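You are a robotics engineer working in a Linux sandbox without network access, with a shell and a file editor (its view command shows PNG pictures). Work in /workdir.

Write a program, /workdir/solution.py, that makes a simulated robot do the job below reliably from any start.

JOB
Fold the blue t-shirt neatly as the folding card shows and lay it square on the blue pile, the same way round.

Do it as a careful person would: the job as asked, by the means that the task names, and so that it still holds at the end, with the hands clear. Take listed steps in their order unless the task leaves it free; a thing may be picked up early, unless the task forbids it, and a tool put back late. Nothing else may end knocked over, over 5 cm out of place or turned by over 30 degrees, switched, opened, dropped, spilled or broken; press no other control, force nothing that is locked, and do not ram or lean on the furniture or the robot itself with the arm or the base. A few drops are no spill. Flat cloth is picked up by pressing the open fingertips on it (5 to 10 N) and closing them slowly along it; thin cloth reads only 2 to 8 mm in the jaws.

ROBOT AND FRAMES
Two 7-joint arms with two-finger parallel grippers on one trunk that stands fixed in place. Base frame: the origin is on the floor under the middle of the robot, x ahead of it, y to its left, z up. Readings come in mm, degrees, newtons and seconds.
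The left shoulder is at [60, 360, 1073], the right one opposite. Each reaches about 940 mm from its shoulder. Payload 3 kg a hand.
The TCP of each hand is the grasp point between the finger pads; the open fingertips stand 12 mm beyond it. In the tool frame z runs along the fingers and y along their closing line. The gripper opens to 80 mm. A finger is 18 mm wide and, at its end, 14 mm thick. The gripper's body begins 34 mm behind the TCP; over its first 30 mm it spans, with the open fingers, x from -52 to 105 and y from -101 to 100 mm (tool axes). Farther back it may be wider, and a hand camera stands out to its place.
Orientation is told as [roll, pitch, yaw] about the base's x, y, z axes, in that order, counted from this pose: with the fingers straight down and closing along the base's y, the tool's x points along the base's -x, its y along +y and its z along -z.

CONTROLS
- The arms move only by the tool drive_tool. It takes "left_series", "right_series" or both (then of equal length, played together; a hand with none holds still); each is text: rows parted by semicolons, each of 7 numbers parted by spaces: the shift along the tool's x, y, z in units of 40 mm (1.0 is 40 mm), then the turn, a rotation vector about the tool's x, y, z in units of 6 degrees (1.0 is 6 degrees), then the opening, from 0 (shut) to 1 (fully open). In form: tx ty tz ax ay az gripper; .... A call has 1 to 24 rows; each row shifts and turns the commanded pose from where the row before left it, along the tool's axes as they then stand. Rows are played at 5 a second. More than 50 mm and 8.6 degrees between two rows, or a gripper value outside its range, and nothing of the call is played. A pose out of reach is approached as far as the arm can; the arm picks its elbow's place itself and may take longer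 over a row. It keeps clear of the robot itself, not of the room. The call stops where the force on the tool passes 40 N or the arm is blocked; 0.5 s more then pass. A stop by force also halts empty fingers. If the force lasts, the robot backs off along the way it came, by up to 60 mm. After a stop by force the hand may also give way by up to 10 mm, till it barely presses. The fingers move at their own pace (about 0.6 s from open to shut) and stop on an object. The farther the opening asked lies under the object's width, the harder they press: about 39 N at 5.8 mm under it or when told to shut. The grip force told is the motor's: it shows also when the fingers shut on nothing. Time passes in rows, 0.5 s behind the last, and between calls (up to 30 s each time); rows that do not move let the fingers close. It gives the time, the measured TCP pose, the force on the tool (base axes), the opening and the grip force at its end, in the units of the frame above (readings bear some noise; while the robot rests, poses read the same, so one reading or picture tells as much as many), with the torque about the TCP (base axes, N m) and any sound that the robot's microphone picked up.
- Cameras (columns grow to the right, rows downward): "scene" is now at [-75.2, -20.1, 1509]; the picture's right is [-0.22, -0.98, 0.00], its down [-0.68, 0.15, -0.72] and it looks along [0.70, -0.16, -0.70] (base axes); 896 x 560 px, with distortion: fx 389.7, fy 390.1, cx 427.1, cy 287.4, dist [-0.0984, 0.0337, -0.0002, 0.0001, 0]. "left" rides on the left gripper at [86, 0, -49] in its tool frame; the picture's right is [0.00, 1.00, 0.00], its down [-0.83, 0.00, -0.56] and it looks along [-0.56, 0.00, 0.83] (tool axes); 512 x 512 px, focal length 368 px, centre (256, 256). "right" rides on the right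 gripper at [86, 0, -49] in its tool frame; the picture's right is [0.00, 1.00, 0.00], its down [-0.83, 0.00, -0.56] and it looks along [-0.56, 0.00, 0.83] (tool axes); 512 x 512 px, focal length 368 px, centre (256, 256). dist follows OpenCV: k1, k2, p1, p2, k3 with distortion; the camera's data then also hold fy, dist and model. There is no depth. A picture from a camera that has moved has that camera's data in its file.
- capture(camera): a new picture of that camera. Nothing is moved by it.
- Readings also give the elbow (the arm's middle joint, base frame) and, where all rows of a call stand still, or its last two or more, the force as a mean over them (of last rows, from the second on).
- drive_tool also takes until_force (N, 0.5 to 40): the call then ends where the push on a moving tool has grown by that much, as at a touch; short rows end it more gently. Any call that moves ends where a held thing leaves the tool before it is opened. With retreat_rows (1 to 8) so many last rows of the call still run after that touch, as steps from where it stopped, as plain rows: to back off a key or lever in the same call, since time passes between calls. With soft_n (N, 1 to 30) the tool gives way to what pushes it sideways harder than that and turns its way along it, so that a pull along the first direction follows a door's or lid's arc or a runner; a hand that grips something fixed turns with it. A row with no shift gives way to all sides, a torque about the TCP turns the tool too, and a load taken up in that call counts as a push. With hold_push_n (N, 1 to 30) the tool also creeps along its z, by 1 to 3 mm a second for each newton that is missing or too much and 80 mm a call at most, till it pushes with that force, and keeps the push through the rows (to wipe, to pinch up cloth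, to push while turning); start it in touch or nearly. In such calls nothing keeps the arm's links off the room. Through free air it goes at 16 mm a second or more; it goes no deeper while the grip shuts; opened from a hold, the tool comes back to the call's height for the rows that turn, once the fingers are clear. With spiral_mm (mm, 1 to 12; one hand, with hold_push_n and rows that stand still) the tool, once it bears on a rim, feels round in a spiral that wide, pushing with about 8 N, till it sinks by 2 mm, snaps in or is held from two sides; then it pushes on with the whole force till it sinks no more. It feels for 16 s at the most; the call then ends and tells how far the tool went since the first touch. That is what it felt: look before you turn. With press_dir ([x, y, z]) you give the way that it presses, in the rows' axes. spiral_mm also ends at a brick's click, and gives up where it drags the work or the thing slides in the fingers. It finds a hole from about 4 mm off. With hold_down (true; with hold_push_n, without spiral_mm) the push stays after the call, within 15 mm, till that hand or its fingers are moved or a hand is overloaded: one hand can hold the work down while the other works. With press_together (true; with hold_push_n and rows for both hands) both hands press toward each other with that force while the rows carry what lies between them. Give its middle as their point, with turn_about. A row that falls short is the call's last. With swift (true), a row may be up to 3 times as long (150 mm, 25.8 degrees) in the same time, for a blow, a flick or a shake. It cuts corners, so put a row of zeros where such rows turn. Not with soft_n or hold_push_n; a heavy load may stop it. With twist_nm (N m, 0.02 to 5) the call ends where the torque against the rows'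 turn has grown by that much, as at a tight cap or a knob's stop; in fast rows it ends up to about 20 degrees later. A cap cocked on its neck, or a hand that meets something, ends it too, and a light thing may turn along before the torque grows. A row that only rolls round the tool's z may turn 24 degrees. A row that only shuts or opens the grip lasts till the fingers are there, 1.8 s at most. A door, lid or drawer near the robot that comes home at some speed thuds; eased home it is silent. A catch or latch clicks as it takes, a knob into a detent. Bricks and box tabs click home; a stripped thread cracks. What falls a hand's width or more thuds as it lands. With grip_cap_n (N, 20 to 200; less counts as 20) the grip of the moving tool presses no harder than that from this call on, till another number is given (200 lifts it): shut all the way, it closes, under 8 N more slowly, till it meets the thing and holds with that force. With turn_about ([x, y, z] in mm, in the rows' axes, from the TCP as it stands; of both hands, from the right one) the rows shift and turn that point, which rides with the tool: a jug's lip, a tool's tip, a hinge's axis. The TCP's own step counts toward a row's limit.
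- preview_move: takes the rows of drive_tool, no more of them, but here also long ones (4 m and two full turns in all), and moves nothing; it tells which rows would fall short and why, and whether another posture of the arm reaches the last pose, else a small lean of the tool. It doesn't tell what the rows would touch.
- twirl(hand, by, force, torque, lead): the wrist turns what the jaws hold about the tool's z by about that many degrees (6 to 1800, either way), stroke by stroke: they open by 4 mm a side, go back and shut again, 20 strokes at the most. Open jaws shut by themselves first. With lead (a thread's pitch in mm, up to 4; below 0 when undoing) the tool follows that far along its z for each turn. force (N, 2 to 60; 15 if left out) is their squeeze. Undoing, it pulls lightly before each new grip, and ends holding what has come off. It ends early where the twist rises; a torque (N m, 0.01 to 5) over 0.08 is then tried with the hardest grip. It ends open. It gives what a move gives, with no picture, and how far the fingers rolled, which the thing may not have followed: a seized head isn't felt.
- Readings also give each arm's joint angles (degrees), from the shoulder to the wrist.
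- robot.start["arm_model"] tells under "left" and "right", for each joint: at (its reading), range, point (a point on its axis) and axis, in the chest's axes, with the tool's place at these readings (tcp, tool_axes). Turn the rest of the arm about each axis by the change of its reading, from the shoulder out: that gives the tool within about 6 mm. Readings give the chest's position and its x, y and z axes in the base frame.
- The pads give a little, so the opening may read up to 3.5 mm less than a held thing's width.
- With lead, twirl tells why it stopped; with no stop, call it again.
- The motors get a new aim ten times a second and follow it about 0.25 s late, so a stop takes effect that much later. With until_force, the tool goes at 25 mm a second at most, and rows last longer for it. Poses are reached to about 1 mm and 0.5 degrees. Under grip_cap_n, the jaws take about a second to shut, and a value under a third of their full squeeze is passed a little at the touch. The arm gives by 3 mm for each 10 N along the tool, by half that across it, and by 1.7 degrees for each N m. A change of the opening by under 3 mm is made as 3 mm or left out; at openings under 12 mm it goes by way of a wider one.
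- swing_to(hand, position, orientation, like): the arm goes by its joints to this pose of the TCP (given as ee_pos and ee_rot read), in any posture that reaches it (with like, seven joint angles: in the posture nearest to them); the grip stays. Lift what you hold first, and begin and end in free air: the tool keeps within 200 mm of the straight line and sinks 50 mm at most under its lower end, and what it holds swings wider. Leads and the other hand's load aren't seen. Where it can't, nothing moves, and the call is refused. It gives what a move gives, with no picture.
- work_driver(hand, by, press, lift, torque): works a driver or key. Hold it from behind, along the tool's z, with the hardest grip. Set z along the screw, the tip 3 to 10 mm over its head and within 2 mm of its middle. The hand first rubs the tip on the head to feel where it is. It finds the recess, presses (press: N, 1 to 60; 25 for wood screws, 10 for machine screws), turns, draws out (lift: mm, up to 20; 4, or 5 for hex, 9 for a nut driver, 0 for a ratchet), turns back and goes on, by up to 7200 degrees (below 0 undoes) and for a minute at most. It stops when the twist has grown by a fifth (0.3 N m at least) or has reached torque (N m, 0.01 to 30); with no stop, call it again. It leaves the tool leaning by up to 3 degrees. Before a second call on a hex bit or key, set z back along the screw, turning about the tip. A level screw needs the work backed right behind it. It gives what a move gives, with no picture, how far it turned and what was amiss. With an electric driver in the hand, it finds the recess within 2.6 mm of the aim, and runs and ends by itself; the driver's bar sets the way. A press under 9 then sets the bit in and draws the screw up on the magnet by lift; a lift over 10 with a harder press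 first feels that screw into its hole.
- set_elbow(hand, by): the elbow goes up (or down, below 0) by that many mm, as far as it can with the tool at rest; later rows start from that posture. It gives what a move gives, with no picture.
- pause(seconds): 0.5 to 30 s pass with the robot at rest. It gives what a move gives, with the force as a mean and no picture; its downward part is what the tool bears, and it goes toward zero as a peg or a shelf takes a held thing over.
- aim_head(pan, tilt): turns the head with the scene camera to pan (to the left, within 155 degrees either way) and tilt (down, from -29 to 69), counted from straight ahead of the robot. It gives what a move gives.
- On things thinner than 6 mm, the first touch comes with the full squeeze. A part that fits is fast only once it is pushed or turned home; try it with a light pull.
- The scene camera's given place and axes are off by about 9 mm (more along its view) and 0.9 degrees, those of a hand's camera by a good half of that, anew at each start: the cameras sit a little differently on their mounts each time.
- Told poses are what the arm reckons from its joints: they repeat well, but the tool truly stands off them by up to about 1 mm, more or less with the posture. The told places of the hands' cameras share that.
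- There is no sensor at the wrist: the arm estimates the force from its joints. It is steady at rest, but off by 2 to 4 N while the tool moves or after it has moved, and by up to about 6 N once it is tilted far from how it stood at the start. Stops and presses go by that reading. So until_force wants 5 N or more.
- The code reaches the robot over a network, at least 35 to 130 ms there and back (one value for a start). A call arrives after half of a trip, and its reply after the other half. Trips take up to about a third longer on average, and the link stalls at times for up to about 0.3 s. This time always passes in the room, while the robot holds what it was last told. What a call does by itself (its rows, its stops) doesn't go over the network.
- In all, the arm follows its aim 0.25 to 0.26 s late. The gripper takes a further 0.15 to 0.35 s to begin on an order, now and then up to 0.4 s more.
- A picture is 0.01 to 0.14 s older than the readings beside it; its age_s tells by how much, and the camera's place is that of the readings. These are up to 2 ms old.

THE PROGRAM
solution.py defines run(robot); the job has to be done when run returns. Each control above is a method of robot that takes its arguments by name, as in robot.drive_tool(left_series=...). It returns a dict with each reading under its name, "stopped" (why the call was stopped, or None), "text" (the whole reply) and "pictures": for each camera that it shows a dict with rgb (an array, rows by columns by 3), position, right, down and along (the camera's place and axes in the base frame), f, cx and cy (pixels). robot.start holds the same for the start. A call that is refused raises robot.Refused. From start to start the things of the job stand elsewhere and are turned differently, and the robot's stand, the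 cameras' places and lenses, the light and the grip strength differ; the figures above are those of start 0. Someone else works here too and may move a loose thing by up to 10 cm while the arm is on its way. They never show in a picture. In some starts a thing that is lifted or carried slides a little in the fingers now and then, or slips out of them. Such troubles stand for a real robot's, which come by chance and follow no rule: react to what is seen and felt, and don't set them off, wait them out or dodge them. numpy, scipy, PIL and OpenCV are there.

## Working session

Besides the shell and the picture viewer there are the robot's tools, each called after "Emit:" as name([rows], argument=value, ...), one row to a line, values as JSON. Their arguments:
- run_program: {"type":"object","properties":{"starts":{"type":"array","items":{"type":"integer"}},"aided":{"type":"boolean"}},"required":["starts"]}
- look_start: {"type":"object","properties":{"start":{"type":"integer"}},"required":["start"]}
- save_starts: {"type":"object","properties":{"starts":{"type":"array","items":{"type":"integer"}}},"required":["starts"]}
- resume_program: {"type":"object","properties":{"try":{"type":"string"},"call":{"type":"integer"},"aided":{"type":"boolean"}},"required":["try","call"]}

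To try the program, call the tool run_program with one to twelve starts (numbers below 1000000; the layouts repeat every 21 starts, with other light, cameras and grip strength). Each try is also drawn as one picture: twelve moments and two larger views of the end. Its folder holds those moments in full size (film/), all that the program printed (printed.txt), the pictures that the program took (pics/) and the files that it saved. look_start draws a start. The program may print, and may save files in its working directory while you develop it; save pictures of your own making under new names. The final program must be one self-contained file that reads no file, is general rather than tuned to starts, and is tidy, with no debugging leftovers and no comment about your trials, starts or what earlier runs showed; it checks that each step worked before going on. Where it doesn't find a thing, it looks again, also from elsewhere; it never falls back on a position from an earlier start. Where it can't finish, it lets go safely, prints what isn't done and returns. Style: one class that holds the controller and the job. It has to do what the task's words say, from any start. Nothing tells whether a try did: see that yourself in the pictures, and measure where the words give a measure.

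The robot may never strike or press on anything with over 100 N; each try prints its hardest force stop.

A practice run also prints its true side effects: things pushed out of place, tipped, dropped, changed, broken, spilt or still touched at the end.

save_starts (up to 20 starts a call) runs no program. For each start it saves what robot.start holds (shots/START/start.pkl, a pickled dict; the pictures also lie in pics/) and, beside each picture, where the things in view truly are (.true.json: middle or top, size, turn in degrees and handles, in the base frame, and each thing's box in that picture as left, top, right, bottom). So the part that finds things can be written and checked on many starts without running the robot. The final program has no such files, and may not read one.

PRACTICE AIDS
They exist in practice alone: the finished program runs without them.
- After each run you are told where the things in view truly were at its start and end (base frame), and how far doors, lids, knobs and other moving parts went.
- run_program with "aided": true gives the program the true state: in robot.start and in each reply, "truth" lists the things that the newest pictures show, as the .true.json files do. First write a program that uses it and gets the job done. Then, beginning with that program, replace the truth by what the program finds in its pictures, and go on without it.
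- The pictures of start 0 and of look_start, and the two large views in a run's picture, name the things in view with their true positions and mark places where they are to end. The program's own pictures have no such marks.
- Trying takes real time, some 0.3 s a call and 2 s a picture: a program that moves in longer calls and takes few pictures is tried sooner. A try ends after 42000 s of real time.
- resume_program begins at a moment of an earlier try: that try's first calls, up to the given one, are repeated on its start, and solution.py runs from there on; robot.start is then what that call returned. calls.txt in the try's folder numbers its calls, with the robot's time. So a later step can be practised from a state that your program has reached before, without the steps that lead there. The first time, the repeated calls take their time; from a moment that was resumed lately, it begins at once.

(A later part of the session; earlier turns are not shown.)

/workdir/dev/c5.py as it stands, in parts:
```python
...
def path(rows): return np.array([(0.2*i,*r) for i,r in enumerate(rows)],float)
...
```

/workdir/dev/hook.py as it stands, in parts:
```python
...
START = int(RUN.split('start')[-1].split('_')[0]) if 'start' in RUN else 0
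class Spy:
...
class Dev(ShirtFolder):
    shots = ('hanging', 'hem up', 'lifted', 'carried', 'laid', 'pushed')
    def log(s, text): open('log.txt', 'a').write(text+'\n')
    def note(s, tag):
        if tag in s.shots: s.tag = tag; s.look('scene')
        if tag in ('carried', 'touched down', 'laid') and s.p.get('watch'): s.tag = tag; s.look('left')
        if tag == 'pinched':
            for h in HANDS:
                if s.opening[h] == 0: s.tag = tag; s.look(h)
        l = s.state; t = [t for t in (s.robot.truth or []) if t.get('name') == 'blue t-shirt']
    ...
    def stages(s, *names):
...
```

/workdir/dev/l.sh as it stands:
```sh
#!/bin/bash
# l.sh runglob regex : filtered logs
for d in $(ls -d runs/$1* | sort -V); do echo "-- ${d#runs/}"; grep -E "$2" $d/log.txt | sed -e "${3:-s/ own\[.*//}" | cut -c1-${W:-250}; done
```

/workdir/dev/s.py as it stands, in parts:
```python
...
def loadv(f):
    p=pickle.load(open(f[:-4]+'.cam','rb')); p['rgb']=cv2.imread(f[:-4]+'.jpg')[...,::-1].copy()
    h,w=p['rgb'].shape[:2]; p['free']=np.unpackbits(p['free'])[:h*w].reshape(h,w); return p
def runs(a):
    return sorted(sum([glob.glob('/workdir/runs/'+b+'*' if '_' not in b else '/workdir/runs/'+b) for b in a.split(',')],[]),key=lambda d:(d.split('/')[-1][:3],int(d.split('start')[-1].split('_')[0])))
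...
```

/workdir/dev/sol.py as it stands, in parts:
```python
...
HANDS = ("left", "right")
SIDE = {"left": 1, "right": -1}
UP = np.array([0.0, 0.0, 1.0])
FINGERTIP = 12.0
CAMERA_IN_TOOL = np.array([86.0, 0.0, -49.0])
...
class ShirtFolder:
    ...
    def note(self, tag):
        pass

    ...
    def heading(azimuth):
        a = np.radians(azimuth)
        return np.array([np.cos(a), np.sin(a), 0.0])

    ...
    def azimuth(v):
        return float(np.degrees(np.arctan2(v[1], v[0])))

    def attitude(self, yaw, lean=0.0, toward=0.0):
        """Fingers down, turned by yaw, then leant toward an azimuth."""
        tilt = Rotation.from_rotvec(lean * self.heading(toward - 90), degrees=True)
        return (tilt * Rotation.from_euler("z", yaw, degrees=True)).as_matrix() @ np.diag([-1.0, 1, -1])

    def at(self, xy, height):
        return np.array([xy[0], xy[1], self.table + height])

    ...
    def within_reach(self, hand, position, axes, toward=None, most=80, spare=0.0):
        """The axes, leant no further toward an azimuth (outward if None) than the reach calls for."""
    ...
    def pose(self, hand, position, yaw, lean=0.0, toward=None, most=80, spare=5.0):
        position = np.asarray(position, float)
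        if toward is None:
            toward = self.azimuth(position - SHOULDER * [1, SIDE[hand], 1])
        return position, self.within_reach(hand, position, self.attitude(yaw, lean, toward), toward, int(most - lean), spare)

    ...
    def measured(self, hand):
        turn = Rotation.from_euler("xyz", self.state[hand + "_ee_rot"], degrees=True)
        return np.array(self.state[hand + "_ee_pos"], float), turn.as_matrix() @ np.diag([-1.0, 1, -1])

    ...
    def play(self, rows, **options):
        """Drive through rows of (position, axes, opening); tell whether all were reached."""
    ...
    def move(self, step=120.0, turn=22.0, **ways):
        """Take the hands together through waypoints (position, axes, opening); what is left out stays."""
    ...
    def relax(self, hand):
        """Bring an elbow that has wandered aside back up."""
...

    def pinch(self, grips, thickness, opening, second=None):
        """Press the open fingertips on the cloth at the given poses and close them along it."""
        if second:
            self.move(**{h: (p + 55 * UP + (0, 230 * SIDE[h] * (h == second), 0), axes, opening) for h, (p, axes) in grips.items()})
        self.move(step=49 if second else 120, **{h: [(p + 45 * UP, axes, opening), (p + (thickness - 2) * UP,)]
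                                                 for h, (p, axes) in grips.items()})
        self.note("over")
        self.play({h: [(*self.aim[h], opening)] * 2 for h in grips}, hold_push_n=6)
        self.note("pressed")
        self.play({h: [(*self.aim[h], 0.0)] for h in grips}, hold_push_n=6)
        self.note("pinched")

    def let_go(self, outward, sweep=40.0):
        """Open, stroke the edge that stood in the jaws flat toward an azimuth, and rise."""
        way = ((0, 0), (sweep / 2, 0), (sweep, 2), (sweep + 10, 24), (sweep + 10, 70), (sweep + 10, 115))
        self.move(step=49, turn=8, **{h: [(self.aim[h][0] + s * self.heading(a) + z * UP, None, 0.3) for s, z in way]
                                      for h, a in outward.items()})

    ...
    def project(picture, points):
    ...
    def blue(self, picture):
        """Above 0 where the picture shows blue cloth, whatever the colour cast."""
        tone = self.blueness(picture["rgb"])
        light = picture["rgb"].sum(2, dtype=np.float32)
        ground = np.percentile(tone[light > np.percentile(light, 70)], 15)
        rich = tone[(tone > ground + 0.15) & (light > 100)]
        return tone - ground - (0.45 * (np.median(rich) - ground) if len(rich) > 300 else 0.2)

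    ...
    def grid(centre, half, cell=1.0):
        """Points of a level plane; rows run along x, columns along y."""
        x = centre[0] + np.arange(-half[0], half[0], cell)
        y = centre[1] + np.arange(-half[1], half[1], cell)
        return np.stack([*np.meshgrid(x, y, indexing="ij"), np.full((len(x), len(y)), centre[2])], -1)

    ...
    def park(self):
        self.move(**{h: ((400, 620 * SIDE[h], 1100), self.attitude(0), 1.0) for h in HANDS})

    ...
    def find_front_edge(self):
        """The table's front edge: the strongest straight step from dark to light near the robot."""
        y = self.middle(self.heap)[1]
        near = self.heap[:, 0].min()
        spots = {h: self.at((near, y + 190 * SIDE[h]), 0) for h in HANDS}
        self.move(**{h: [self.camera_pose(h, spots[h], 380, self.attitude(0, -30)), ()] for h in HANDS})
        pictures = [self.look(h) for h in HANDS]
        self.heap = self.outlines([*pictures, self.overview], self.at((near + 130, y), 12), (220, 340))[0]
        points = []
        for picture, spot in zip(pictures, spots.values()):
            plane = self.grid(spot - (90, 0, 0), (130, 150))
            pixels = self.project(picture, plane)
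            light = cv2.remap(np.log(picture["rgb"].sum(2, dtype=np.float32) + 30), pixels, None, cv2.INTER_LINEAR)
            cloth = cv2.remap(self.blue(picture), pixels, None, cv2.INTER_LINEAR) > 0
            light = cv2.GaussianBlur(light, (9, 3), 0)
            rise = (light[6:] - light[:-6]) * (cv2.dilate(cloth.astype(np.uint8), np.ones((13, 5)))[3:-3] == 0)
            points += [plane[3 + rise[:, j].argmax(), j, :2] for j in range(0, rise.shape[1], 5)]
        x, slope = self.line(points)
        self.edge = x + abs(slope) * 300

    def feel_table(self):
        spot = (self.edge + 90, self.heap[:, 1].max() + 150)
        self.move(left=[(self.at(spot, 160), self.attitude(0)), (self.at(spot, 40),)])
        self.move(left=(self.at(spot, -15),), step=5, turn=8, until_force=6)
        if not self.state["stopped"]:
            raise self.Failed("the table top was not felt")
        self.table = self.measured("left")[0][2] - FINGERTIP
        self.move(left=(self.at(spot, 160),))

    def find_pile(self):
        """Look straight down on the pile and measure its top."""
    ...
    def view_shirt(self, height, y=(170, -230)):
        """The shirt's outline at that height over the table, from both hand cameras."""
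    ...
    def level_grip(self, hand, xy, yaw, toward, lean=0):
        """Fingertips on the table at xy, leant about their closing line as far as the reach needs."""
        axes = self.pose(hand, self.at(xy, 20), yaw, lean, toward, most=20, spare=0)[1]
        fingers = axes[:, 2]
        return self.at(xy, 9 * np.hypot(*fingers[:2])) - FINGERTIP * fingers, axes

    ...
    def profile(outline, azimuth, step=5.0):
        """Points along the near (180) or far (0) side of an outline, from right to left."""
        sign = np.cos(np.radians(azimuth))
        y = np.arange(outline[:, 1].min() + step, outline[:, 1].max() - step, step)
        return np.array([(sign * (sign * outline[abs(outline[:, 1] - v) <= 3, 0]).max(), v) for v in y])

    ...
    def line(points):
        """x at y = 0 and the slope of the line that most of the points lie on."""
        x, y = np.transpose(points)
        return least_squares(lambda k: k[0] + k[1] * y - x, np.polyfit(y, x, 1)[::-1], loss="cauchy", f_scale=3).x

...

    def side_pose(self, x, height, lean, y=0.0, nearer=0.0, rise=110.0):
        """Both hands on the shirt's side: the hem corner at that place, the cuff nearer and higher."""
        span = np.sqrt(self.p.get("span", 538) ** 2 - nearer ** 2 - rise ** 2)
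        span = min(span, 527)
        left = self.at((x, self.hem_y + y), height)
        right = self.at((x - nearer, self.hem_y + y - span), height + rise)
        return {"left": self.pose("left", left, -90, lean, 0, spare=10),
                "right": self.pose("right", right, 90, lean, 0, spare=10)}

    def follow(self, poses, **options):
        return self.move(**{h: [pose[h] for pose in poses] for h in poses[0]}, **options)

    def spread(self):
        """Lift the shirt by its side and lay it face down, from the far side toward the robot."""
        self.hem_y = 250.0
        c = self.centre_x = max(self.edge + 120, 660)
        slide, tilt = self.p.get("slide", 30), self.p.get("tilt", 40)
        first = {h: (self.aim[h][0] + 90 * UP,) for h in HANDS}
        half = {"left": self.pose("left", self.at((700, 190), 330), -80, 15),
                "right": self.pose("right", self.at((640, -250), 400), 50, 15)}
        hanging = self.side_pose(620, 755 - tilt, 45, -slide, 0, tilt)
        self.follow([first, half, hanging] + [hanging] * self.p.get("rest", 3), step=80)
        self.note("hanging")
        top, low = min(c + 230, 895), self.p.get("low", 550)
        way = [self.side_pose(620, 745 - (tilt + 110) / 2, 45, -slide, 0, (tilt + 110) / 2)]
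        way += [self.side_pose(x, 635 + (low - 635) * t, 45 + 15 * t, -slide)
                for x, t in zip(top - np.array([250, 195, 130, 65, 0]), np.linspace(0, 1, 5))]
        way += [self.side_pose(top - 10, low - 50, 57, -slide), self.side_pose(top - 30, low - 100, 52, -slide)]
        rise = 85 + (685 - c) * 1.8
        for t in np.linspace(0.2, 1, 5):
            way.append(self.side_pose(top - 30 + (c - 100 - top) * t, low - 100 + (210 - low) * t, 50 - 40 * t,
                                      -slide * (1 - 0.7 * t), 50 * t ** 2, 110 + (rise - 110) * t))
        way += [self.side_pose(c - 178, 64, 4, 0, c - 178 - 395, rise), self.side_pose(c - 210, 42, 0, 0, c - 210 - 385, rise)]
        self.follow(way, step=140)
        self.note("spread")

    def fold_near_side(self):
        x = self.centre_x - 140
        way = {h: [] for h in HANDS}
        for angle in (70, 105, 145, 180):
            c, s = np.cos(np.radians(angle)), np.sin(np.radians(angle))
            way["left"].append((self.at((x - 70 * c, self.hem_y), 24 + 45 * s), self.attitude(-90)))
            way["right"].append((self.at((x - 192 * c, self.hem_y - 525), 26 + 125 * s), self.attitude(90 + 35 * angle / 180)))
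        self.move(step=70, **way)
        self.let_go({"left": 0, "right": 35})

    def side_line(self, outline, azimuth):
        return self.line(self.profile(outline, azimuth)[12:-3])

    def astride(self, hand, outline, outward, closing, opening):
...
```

```bash
cd /workdir; cat > dev/t2.py <<'E'
import sys; sys.path.insert(0,'/workdir/dev')
from s import *
from sol import *
F=ShirtFolder.__new__(ShirtFolder); F.table=740
for d in runs('017,020,021'):
    out=[]
    for f in sorted(glob.glob(d+'/v/*findfrontedge*.jpg')):
        p=loadv(f); spot=p['position']+p['along']*(740-p['position'][2])/p['along'][2]
        plane=F.grid(spot-(90,0,0),(130,150)); px=F.project(p,plane)
        light=cv2.remap(np.log(p['rgb'].sum(2,dtype=np.float32)+30),px,None,cv2.INTER_LINEAR)
        cloth=cv2.remap(F.blue(p),px,None,cv2.INTER_LINEAR)>0
        light=cv2.GaussianBlur(light,(9,3),0)
        rise=(light[6:]-light[:-6])*(cv2.dilate(cloth.astype(np.uint8),np.ones((13,5)))[3:-3]==0)
        prof=np.percentile(rise,40,axis=1); x=plane[3:-3,0,0]
        from scipy.signal import find_peaks
        k=find_peaks(prof,height=.03,distance=8)[0]
        out.append(' '.join('%d:%.2f'%(x[i],prof[i]) for i in k))
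    print(d[-11:],' | '.join(out))
E
python dev/t2.py
```

```text
/017_start0 471:0.07 481:0.07 559:0.48 | 383:0.07 399:0.09 423:0.04 463:0.04 479:0.08 488:0.06 560:0.46
/017_start1 462:0.06 478:0.09 558:0.42 | 396:0.07 407:0.07 433:0.06 474:0.04 490:0.12 561:0.39
/017_start2 413:0.04 423:0.07 431:0.07 507:0.42 | 326:0.04 335:0.09 346:0.03 426:0.08 436:0.06 511:0.49
/017_start3 431:0.05 473:0.07 487:0.11 560:0.31 | 416:0.09 441:0.06 497:0.10 561:0.26
/017_start4 421:0.04 470:0.14 559:0.43 | 380:0.05 394:0.07 426:0.03 465:0.11 474:0.12 561:0.46
/017_start5 451:0.06 459:0.07 511:0.54 | 355:0.11 450:0.07 458:0.05 510:0.45
/017_start6 478:0.07 490:0.08 498:0.08 558:0.34 | 404:0.07 417:0.08 481:0.04 496:0.09 562:0.29
/017_start7 420:0.05 435:0.07 507:0.54 | 320:0.04 330:0.08 424:0.07 439:0.05 508:0.56
/017_start8 451:0.05 463:0.09 472:0.07 558:0.29 | 376:0.06 387:0.09 448:0.04 460:0.07 558:0.33
/017_start9 406:0.04 454:0.09 464:0.09 508:0.37 | 351:0.04 360:0.09 379:0.04 443:0.04 459:0.09 510:0.33
017_start10 426:0.04 476:0.07 484:0.08 510:0.34 | 379:0.10 392:0.03 466:0.05 474:0.07 484:0.08 509:0.31
017_start11 407:0.03 456:0.07 465:0.07 511:0.27 | 353:0.07 362:0.07 371:0.04 447:0.05 457:0.07 511:0.30
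/020_start0 469:0.07 479:0.07 560:0.48 | 384:0.06 399:0.09 421:0.04 465:0.04 480:0.09 560:0.46
/020_start1 422:0.04 466:0.08 474:0.10 484:0.08 559:0.41 | 395:0.07 408:0.08 430:0.06 474:0.05 489:0.11 559:0.37
/020_start2 416:0.04 424:0.07 432:0.06 509:0.43 | 313:0.04 321:0.04 332:0.09 425:0.07 437:0.06 510:0.50
/020_start3 430:0.04 473:0.08 481:0.10 489:0.10 560:0.29 | 417:0.07 441:0.06 494:0.09 561:0.27
/020_start4 454:0.03 465:0.10 473:0.12 558:0.42 | 381:0.05 394:0.07 427:0.05 465:0.10 473:0.11 560:0.48
/020_start5 451:0.06 462:0.07 511:0.55 | 356:0.10 449:0.06 457:0.05 509:0.45
/020_start6 436:0.05 478:0.07 489:0.08 497:0.10 558:0.34 | 404:0.06 416:0.09 481:0.04 497:0.09 561:0.30
/020_start7 419:0.05 435:0.07 507:0.54 | 319:0.03 334:0.10 429:0.07 510:0.55
/020_start8 465:0.09 475:0.08 559:0.27 | 376:0.06 386:0.09 448:0.03 463:0.08 558:0.36
/020_start9 405:0.04 452:0.09 463:0.10 508:0.37 | 349:0.05 362:0.09 378:0.04 452:0.08 460:0.09 511:0.32
020_start10 425:0.05 476:0.07 484:0.08 510:0.33 | 380:0.11 464:0.04 475:0.07 486:0.06 508:0.31
020_start11 444:0.05 454:0.07 465:0.07 508:0.27 | 353:0.07 361:0.08 374:0.03 447:0.05 456:0.08 512:0.30
/021_start1 
/021_start3 
/021_start5 
/021_start7 
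021_start11 
021_start17 
```

```bash
cd /workdir; python - <<'E'
s=open('dev/sol.py').read()
a=s.index('        points = []\n        for picture, spot in zip(pictures, spots.values()):')
b=s.index('    def feel_table')
s=s[:a]+'''        edges = []
        for picture, spot in zip(pictures, spots.values()):
            plane = self.grid(spot - (90, 0, 0), (130, 150))
            pixels = self.project(picture, plane)
            light = cv2.remap(np.log(picture["rgb"].sum(2, dtype=np.float32) + 30), pixels, None, cv2.INTER_LINEAR)
            cloth = cv2.remap(self.blue(picture), pixels, None, cv2.INTER_LINEAR) > 0
            light = cv2.GaussianBlur(light, (9, 3), 0)
            rise = (light[6:] - light[:-6]) * (cv2.dilate(cloth.astype(np.uint8), np.ones((13, 5)))[3:-3] == 0)
            edges.append(plane[3 + np.percentile(rise, 40, axis=1).argmax(), 0, 0])
        self.edge = np.mean(edges)

'''+s[b:]
a=s.index('    def side_pose')
s=s[:a]+'''    def follow(self, poses, **options):
        return self.move(**{h: [pose[h] for pose in poses] for h in poses[0]}, **options)

    def side_pose(self, x, height, lean, skew=0.0, rise=0.0):
        """The cuff at that x and height, the hem corner farther out by the skew."""
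        span = np.sqrt(self.p.get("span", 539) ** 2 - skew ** 2 - rise ** 2)
        y = self.hem_y - 0.2 * min(height, 540)
        return {"left": self.pose("left", self.at((x + skew, y), height - rise), -90, lean, 0, spare=10),
                "right": self.pose("right", self.at((x, y - span), height), 90, lean, 0, spare=10)}

    def spread(self):
        """Lift the shirt by its side and lay it face down, from the far side toward the robot."""
        self.hem_y = 290.0
        c = self.centre_x = max(self.edge + 165, 725)
        rise, fling = self.p.get("rise", 0), self.p.get("fling", 0)
        first = {h: (self.aim[h][0] + 90 * UP,) for h in HANDS}
        half = {"left": self.pose("left", self.at((700, 190), 350), -80, 15),
                "right": self.pose("right", self.at((640, -250), 370), 50, 15)}
        hanging = self.side_pose(470 if fling else 640, 750 + rise / 2, 45, 0, rise)
        self.follow([first, half, hanging, hanging, hanging], step=80)
        self.note("hanging")
        if fling:
            way = [(560, 750, 45), (650, 750, 47), (735, 745, 50), (805, 735, 55), (835, 715, 60), (850, 690, 60), (880, 600, 60), (885, 520, 58)]
        else:
            way = [(700, 740, 47), (760, 725, 52), (815, 700, 57), (860, 650, 60), (890, 585, 60), (895, 520, 58)]
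        way = [(x, h + rise / 2 * (h > 600), lean, 0, rise * (h - 520) / 230) for x, h, lean in way]
        way += [(850, 465, 55, 55), (c + 65, 405, 50, 112)]
        way += [(c - 335 + h, h, h / 8, 112) for h in (330, 255, 180, 110)] + [(c - 290, 60, 3, 112), (c - 338, 36, 0, 112)]
        self.follow([self.side_pose(*point) for point in way], step=140)
        self.note("spread")

    def fold_near_side(self):
        start = {h: self.aim[h][0] for h in HANDS}
        way = {h: [] for h in HANDS}
        for angle in (40, 70, 105, 145, 180):
            c, s = np.cos(np.radians(angle)), np.sin(np.radians(angle))
            for h, radius, height, turn in (("left", self.p.get("hem_radius", 76), 50, 0), ("right", self.p.get("cuff_radius", 200), 140, 35)):
                point = self.at(start[h][:2] + (radius * (1 - c), 0), 28 + height * s)
                way[h].append((point, self.attitude(turn * angle / 180 - 90 * SIDE[h])))
        self.move(step=70, **way)
        if self.p.get("open_first"):
            self.play({h: [(*self.aim[h], 0.3)] for h in HANDS})
            self.note("opened")
        self.move(step=49, turn=8, **{h: [(self.aim[h][0] + z * UP, None, 0.3) for z in (0, 25, 70, 115)] for h in HANDS})

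    def stretch(self, most):
        """Draw the hands apart until the edge between them is taut."""
        way = self.aim["left"][0] - self.aim["right"][0]
        way /= np.linalg.norm(way)
        self.move(step=4, turn=8, until_force=6, **{h: (self.aim[h][0] + SIDE[h] * way * most / 2,) for h in HANDS})
        self.note("stretched")
        return np.linalg.norm(self.measured("left")[0] - self.measured("right")[0])

    def fold_far_side(self):
        """Lift the shirt by its folded side and lay it down over the other side."""
        outline = self.view_shirt(6, (190, -200))
        self.note("viewed")
        side = self.profile(outline, 180, 2)
        x, slope = self.line(side[30:-10])
        along = side[side[:, 0] < x + slope * side[:, 1] + 12]
        ends = {"left": along[-1, 1] - 22, "right": along[0, 1] + self.p.get("shoulder_in", 22)}
        opening = self.p.get("side_open", 0.45)
        spots = {h: (side[abs(side[:, 1] - y) < 10, 0].min() + 40 * opening - 4, y) for h, y in ends.items()}
        self.found = spots
        self.pinch({h: self.level_grip(h, spots[h], -90 * SIDE[h], 0) for h in HANDS}, 12, opening)
        span, start, y = ends["left"] - ends["right"], ends["left"], 320.0

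        def both(x, height, lean, y=y, lag=0.0):
            return {h: self.pose(h, self.at((x - lag * (h == "right"), y - span * (h == "right")), height), -90 * SIDE[h], lean, 0, spare=10)
                    for h in HANDS}

        x = spots["left"][0]
        self.follow([both(x + 10, 70, 0, start), both(x + 110, 240, 15, start), both(800, 440, 40, (start + y) / 2), both(870, 530, 55)], step=70)
        self.note("peeled")
        if self.p.get("stretch", 1):
            span = self.stretch(50) - 6
        near = self.near_x = self.edge + 16
        back, lag = self.p.get("back", 50), self.p.get("lag", 30)
        way = [(885, 520, 55), (near + 80, 370, 30), (near - back, 250, 10, y, lag), (near - back, 250, 10, y, lag)]
        self.follow([both(*point) for point in way], step=45, turn=12)
        self.note("dragged back")
        way = [(-10, 242), (65, 212), (135, 155), (195, 85), (228, 42), (243, 26)]
        self.follow([both(near + s, height, 0) for s, height in way], step=50, turn=12)
        self.note("laid")
        self.let_go({h: 0 for h in HANDS}, 30)

    def end_pose(self, xs, y, height, aloft=1.0):
        """The left hand far and the right hand near on an edge along x, each leant out of the other's way."""
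        poses = {}
        for h, yaw, forward in (("left", -180, 0), ("right", 0, self.p.get("near_lean", 25))):
            lean = (forward, -SIDE[h] * 14 * aloft)
            position = self.at((xs[h], y), height)
            poses[h] = position, self.within_reach(h, position, self.attitude(yaw, np.hypot(*lean), self.azimuth(lean)), spare=5)
        return poses

    def take_across(self, outline, ys, thickness, opening):
        """Pinch the shirt at its far and near edges; returns the x of each hand."""
        part = outline[abs(outline[:, 1] - ys["left"] - 60) < 45]
        middle = (part[:, 0].min() + part[:, 0].max()) / 2
        near, far = np.median(part[part[:, 0] < middle, 0]), np.median(part[part[:, 0] > middle, 0])
        inset = min(16, (far - near - self.p.get("spacing", 228)) / 2)
        xs = {"left": far - inset, "right": max(near + inset, self.edge + 10)}
        self.found = near, far, xs, ys
        lean = self.p.get("near_lean", 25)
        grips = {"left": self.level_grip("left", (xs["left"], ys["left"]), -180, 0),
                 "right": self.level_grip("right", (xs["right"], ys["right"]), 0, 0, lean)}
        self.move(left=[(self.at((xs["left"] - 60, ys["left"] + 120), 260), self.attitude(-90), opening), (grips["left"][0] + 80 * UP, grips["left"][1])],
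                  right=[(self.at((xs["right"], ys["right"] - 300), 260), None, opening), (grips["right"][0] + (0, -240, 90), grips["right"][1])])
        self.move(step=49, right=(grips["right"][0] + 70 * UP,))
        self.pinch(grips, thickness, opening, 49)
        return {h: grips[h][0][0] for h in HANDS}

    def fold_hem(self):
        """Lift the shirt across its middle, so that the hem comes to the collar, and lay it face down."""
        outline = self.view_shirt(10, (230, -150))
        self.note("viewed")
        y = outline[:, 1].min() + self.p.get("length", 368)
        xs = self.take_across(outline, {h: y for h in HANDS}, 14, self.p.get("mid_open", 0.7))
        way = ((y, 65, 0.4), (y, 200, 1), (y + 30, 300, 1), (y + 120, 370, 1), (350, 385, 1), (365, 395, 1), (365, 395, 1))
        self.follow([self.end_pose(xs, *point) for point in way], step=50)
        self.note("lifted")
        way = ((358, 385, 1), (335, 350, 1), (295, 305, 1), (190, 200, 1), (105, 105, 0.8), (62, 55, 0.3), (40, 36, 0))
        self.follow([self.end_pose(xs, *point) for point in way], step=50)
        self.note("laid")
        self.let_go({h: -90 for h in HANDS}, 30)

    def slide_pile(self, start, goal, top, force):
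        """Press on the pile's top and slide it from one place to another."""
        spot = start + (0, self.p.get("press_aside", 0))
        top += FINGERTIP - self.table
        self.move(right=[(self.at(spot, top + 70), self.attitude(45), 1.0), (self.at(spot, top + 20),)])
        self.move(right=(self.at(spot, top - 25),), step=5, turn=8, until_force=6)
        felt = self.measured("right")[0][2] - FINGERTIP
        self.play({"right": [(*self.aim["right"], 1.0)] * 2}, hold_push_n=force)
        self.note("pressed")
        self.move(right=[(self.aim["right"][0] + (*(goal - start) * t, 0),) for t in (0.025, 1)], step=35, turn=8, hold_push_n=force)
        self.note("dragged")
        self.move(right=(self.aim["right"][0] + 100 * UP,))
        return felt

    def clear_left(self):
        self.move(step=80, left=(self.aim["left"][0] + (-20, 160, 90),), right=(self.aim["right"][0] + (0, -160, 90),))
        self.move(left=((500, 450, 1100), self.attitude(-80)), right=(self.aim["right"][0] + (60, -120, 60), self.attitude(45)))
        self.relax("right")

    def fetch_pile(self):
        """Slide the pile to where both hands reach over it."""
        self.clear_left()
        self.find_pile()
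        self.home = self.pile
        goal = np.array([max(self.edge + 70, 595), self.p.get("pile_y", -255)])
        self.pile_top = self.slide_pile(self.pile[0], goal, self.pile_face, 14)
        self.pile = goal, *self.pile[1:]
        self.find_pile()
        self.found = self.home, self.pile

    def lay_on_pile(self):
        outline = self.view_shirt(14, (290, 0))
        self.note("viewed")
        length, opening = np.ptp(outline[:, 1]), self.p.get("fold_open", 0.7)
        end = outline[outline[:, 1] < outline[:, 1].min() + 60]
        corners = {"left": end[:, 0].max() - 16, "right": end[:, 0].min() + 16}
        ys = {h: outline[abs(outline[:, 0] - x) < 9, 1].min() + 40 * opening - 4 for h, x in corners.items()}
        xs, y = self.take_across(outline, ys, 20, opening), np.mean(list(ys.values()))
        self.follow([self.end_pose(xs, *point) for point in ((y, 70, 0.4), (y + 30, 200, 1), (y + 50, 310, 1), (y + 50, 380, 1))], step=45)
        self.note("lifted")
        centre, turn = self.pile[:2]
        along, half = self.heading(turn), (xs["left"] - xs["right"]) / 2
        centre = np.array([*centre, self.pile_top])

        def both(middle, swung, forward, inward):
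            yaw = (turn + 90) * swung
            leans = {"left": (forward * swung ** 2, -inward), "right": (forward, inward)}
            return {h: self.pose(h, middle + SIDE[h] * half * self.heading(yaw), yaw - 180 * (h == "left"), np.hypot(*lean), self.azimuth(lean))
                    for h, lean in leans.items()}

        start = self.at((xs["right"] + half, y + 50), 380)
        over = centre + 400 * UP
        way = [both(start + (over - start) * (t, t, z), swung, 24, inward)
               for t, z, swung, inward in ((0, 0.2, 0.25, 14), (0.1, 0.7, 0.5, 14), (0.3, 1, 0.75, 14), (0.6, 1, 1, 12), (1, 1, 1, 10))]
        self.follow(way, step=45, turn=12)
        self.note("carried")
        end = 38 - length / 2
        way = [(s, 385 + (200 - s) / 14, 24 + s / 12) for s in range(40, 201, 40)] + [(192, 360, 40)]
        way += [(172 + (end + 50 - 172) * t, 325 - 245 * t, 40 - 32 * t) for t in np.linspace(0, 1, 7)] + [(end + 18, 48, 4), (end, 34, 0)]
        self.follow([both(centre + s * along + z * UP, 1, lean, z / 40) for s, z, lean in way], step=140)
        self.note("laid")
        self.let_go({h: turn + 180 for h in HANDS}, 30)

    def return_pile(self):
        """Slide the pile back to where it was found."""
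        self.move(left=((500, 450, 1100), self.attitude(-80)), right=(self.aim["right"][0] + (120, 0, 120), self.attitude(45)))
        self.relax("right")
        self.find_pile()
        self.slide_pile(self.pile[0], self.home[0], self.pile_top + 22, self.p.get("press", 20))
        self.pile = self.home
'''
old=s[s.index('    def pinch(self'):s.index('        self.note("over")')]
s=s.replace(old,'''    def pinch(self, grips, thickness, opening, step=120):
        """Press the open fingertips on the cloth at the given poses and close them along it."""
        self.move(step=step, **{h: [(p + 45 * UP, axes, opening), (p + (thickness - 2) * UP,)] for h, (p, axes) in grips.items()})
''')
open('dev/sol.py','w').write(s)
E
cat > dev/r8.py <<'E'
def run(robot):
    s = Dev(Spy(robot)); s.shots=(); s.p['joints']=1; k=START%12
    s.p.update(near_lean=[20,25,30][k%3], fling=k%2, rise=[0,-60][(k//2)%2])
    s.log(str(s.p))
    def poly(P):
        P=np.array(P,float); return np.concatenate([np.linspace(a,b,int(np.linalg.norm(b-a))) for a,b in zip(P,np.roll(P,-1,0))])
    def view(height,y=(170,-230)):
        axes = s.attitude(0, -8)
        s.move(**{h: [(s.at((s.edge + 30, v), 440-D) - axes @ CAMERA_IN_TOOL, axes, 1.0), ()] for h, v in zip(HANDS, y)})
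        for h in HANDS: s.relax(h)
        n=s.centre_x-134; W=[262,275,290][(k//3)%3]
        if s.stage=='foldfarside': return poly([(n,305),(n+368,305),(n+385,-120),(n+365,-275),(n+215,-355),(n,-330)])
        n=s.edge+16
        if s.stage=='foldhem': return poly([(n,342),(n+W,342),(n+W,-315),(n,-315)])
        return poly([(n,365),(n+W,365),(n+W,0),(n,0)])
    def nopinch(grips,thickness,opening,step=120):
        s.move(step=step,**{h: [(p + 45 * UP, axes, opening), (p + 6 * UP,)] for h, (p, axes) in grips.items()}); s.note('pinch')
    s.pinch=nopinch; s.save=lambda:0; s.view_shirt=view; D=60
    s.stages('survey','calibrate','find_front_edge','find_pile')
    t=s.table
    def lifted(grips,*a):
        s.table=t+D; s.pinch=nopinch; nopinch({h:(p+D*UP,a_) for h,(p,a_) in grips.items()},*a)
    s.pinch=lifted
    s.stages('take_side')
    s.p['stretch']=0
    s.stages('spread','fold_near_side','fold_far_side','fold_hem','clear_left')
    s.find_pile()
    keep=s.pile; s.pile=(np.array([max(s.edge+70,595),-255.]),*s.pile[1:]); s.pile_top=779+25
    s.stages('lay_on_pile')
    s.move(left=((500, 450, 1100), s.attitude(-80)), right=(s.aim["right"][0] + (120, 0, 120), s.attitude(45))); s.note('end')
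E
sed -i "s/shots = ('hanging', 'hem up', 'lifted', 'carried', 'laid', 'pushed')/shots = ('hanging', 'spread', 'peeled', 'dragged back', 'lifted', 'carried', 'laid')/" dev/hook.py
cat dev/sol.py dev/hook.py dev/r8.py > solution.py; python -c "import solution"
```

```text
(no output)
```

Emit:
run_program(starts=[0,1,2,3,4,5], aided=true)

```text
start 0: the program ran to its end; ended at 108 s after 62 calls; force stops 0; side effects: none; picture: runs/022_start0/film.png
truly, at the start (base frame, mm): blue t-shirt middle [755.0, -169.0, 755.0], its own corners (two of the hem, then the upper outer ends) [[814.0, 105.0, 755.0], [786.0, 92.0, 742.0], [859.0, -56.0, 771.0], [624.0, -208.0, 751.0]], the middle of its top edge [786.0, -319.0, 747.0], 32% lying open
truly, at the end (base frame, mm): blue t-shirt middle [755.0, -169.0, 755.0], its own corners (two of the hem, then the upper outer ends) [[814.0, 105.0, 755.0], [786.0, 92.0, 742.0], [859.0, -56.0, 771.0], [624.0, -208.0, 751.0]], the middle of its top edge [786.0, -319.0, 747.0], 32% lying open

start 1: the program ran to its end; ended at 102 s after 63 calls; force stops 0; side effects: none; picture: runs/022_start1/film.png
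truly, at the start (base frame, mm): blue t-shirt middle [750.0, -189.0, 755.0], its own corners (two of the hem, then the upper outer ends) [[829.0, 80.0, 755.0], [800.0, 69.0, 742.0], [863.0, -84.0, 771.0], [617.0, -219.0, 751.0]], the middle of its top edge [770.0, -341.0, 747.0], 32% lying open
truly, at the end (base frame, mm): blue t-shirt middle [750.0, -189.0, 755.0], its own corners (two of the hem, then the upper outer ends) [[829.0, 80.0, 755.0], [800.0, 69.0, 742.0], [863.0, -84.0, 771.0], [617.0, -219.0, 751.0]], the middle of its top edge [770.0, -341.0, 747.0], 32% lying open

start 2: the program ran to its end; ended at 102 s after 62 calls; force stops 0; side effects: none; picture: runs/022_start2/film.png
truly, at the start (base frame, mm): blue t-shirt middle [661.0, -207.0, 755.0], its own corners (two of the hem, then the upper outer ends) [[732.0, 64.0, 755.0], [703.0, 53.0, 742.0], [770.0, -99.0, 771.0], [528.0, -241.0, 751.0]], the middle of its top edge [685.0, -358.0, 747.0], 32% lying open
truly, at the end (base frame, mm): blue t-shirt middle [661.0, -207.0, 755.0], its own corners (two of the hem, then the upper outer ends) [[732.0, 64.0, 755.0], [703.0, 53.0, 742.0], [770.0, -99.0, 771.0], [528.0, -241.0, 751.0]], the middle of its top edge [685.0, -358.0, 747.0], 32% lying open

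start 3: the program ran to its end; ended at 111 s after 63 calls; force stops 0; side effects: none; picture: runs/022_start3/film.png
truly, at the start (base frame, mm): blue t-shirt middle [777.0, -188.0, 755.0], its own corners (two of the hem, then the upper outer ends) [[853.0, 82.0, 755.0], [824.0, 71.0, 742.0], [888.0, -82.0, 771.0], [644.0, -219.0, 751.0]], the middle of its top edge [799.0, -340.0, 747.0], 32% lying open
truly, at the end (base frame, mm): blue t-shirt middle [777.0, -188.0, 755.0], its own corners (two of the hem, then the upper outer ends) [[853.0, 82.0, 755.0], [824.0, 71.0, 742.0], [888.0, -82.0, 771.0], [644.0, -219.0, 751.0]], the middle of its top edge [799.0, -340.0, 747.0], 32% lying open

start 4: the program ran to its end; ended at 105 s after 61 calls; force stops 0; side effects: none; picture: runs/022_start4/film.png
truly, at the start (base frame, mm): blue t-shirt middle [745.0, -171.0, 755.0], its own corners (two of the hem, then the upper outer ends) [[781.0, 108.0, 755.0], [754.0, 93.0, 742.0], [840.0, -49.0, 771.0], [618.0, -220.0, 751.0]], the middle of its top edge [788.0, -317.0, 747.0], 32% lying open
truly, at the end (base frame, mm): blue t-shirt middle [745.0, -171.0, 755.0], its own corners (two of the hem, then the upper outer ends) [[781.0, 108.0, 755.0], [754.0, 93.0, 742.0], [840.0, -49.0, 771.0], [618.0, -220.0, 751.0]], the middle of its top edge [788.0, -317.0, 747.0], 32% lying open

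start 5: the program ran to its end; ended at 107 s after 64 calls; force stops 0; side effects: none; picture: runs/022_start5/film.png
truly, at the start (base frame, mm): blue t-shirt middle [717.0, -244.0, 755.0], its own corners (two of the hem, then the upper outer ends) [[774.0, 31.0, 755.0], [746.0, 18.0, 742.0], [821.0, -130.0, 771.0], [587.0, -285.0, 751.0]], the middle of its top edge [749.0, -394.0, 747.0], 32% lying open
truly, at the end (base frame, mm): blue t-shirt middle [717.0, -244.0, 755.0], its own corners (two of the hem, then the upper outer ends) [[774.0, 31.0, 755.0], [746.0, 18.0, 742.0], [821.0, -130.0, 771.0], [587.0, -285.0, 751.0]], the middle of its top edge [749.0, -394.0, 747.0], 32% lying open
```

Emit:
run_program(starts=[6,7,8,9], aided=true)

```text
start 6: the program ran to its end; ended at 105 s after 62 calls; force stops 0; side effects: none; picture: runs/023_start6/film.png
truly, at the start (base frame, mm): blue t-shirt middle [779.0, -184.0, 755.0], its own corners (two of the hem, then the upper outer ends) [[844.0, 89.0, 755.0], [815.0, 77.0, 742.0], [885.0, -73.0, 771.0], [647.0, -221.0, 751.0]], the middle of its top edge [806.0, -335.0, 747.0], 32% lying open
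truly, at the end (base frame, mm): blue t-shirt middle [779.0, -184.0, 755.0], its own corners (two of the hem, then the upper outer ends) [[844.0, 89.0, 755.0], [815.0, 77.0, 742.0], [885.0, -73.0, 771.0], [647.0, -221.0, 751.0]], the middle of its top edge [806.0, -335.0, 747.0], 32% lying open

start 7: the program ran to its end; ended at 112 s after 64 calls; force stops 0; side effects: none; picture: runs/023_start7/film.png
truly, at the start (base frame, mm): blue t-shirt middle [676.0, -253.0, 755.0], its own corners (two of the hem, then the upper outer ends) [[750.0, 17.0, 755.0], [721.0, 6.0, 742.0], [786.0, -146.0, 771.0], [543.0, -285.0, 751.0]], the middle of its top edge [698.0, -404.0, 747.0], 32% lying open
truly, at the end (base frame, mm): blue t-shirt middle [676.0, -253.0, 755.0], its own corners (two of the hem, then the upper outer ends) [[750.0, 17.0, 755.0], [721.0, 6.0, 742.0], [786.0, -146.0, 771.0], [543.0, -285.0, 751.0]], the middle of its top edge [698.0, -404.0, 747.0], 32% lying open

start 8: the program ran to its end; ended at 105 s after 62 calls; force stops 0; side effects: none; picture: runs/023_start8/film.png
truly, at the start (base frame, mm): blue t-shirt middle [745.0, -171.0, 755.0], its own corners (two of the hem, then the upper outer ends) [[782.0, 107.0, 755.0], [755.0, 92.0, 742.0], [840.0, -50.0, 771.0], [618.0, -221.0, 751.0]], the middle of its top edge [788.0, -318.0, 747.0], 32% lying open
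truly, at the end (base frame, mm): blue t-shirt middle [745.0, -171.0, 755.0], its own corners (two of the hem, then the upper outer ends) [[782.0, 107.0, 755.0], [755.0, 92.0, 742.0], [840.0, -50.0, 771.0], [618.0, -221.0, 751.0]], the middle of its top edge [788.0, -318.0, 747.0], 32% lying open; folded blue t-shirt middle [760.0, -654.0, 769.0], turned -89.0 degrees

start 9: the program ran to its end; ended at 116 s after 62 calls; force stops 0; side effects: none; picture: runs/023_start9/film.png
truly, at the start (base frame, mm): blue t-shirt middle [729.0, -206.0, 755.0], its own corners (two of the hem, then the upper outer ends) [[778.0, 71.0, 755.0], [750.0, 57.0, 742.0], [829.0, -89.0, 771.0], [599.0, -249.0, 751.0]], the middle of its top edge [765.0, -354.0, 747.0], 32% lying open
truly, at the end (base frame, mm): blue t-shirt middle [729.0, -206.0, 755.0], its own corners (two of the hem, then the upper outer ends) [[778.0, 71.0, 755.0], [750.0, 57.0, 742.0], [829.0, -89.0, 771.0], [599.0, -249.0, 751.0]], the middle of its top edge [765.0, -354.0, 747.0], 32% lying open
```

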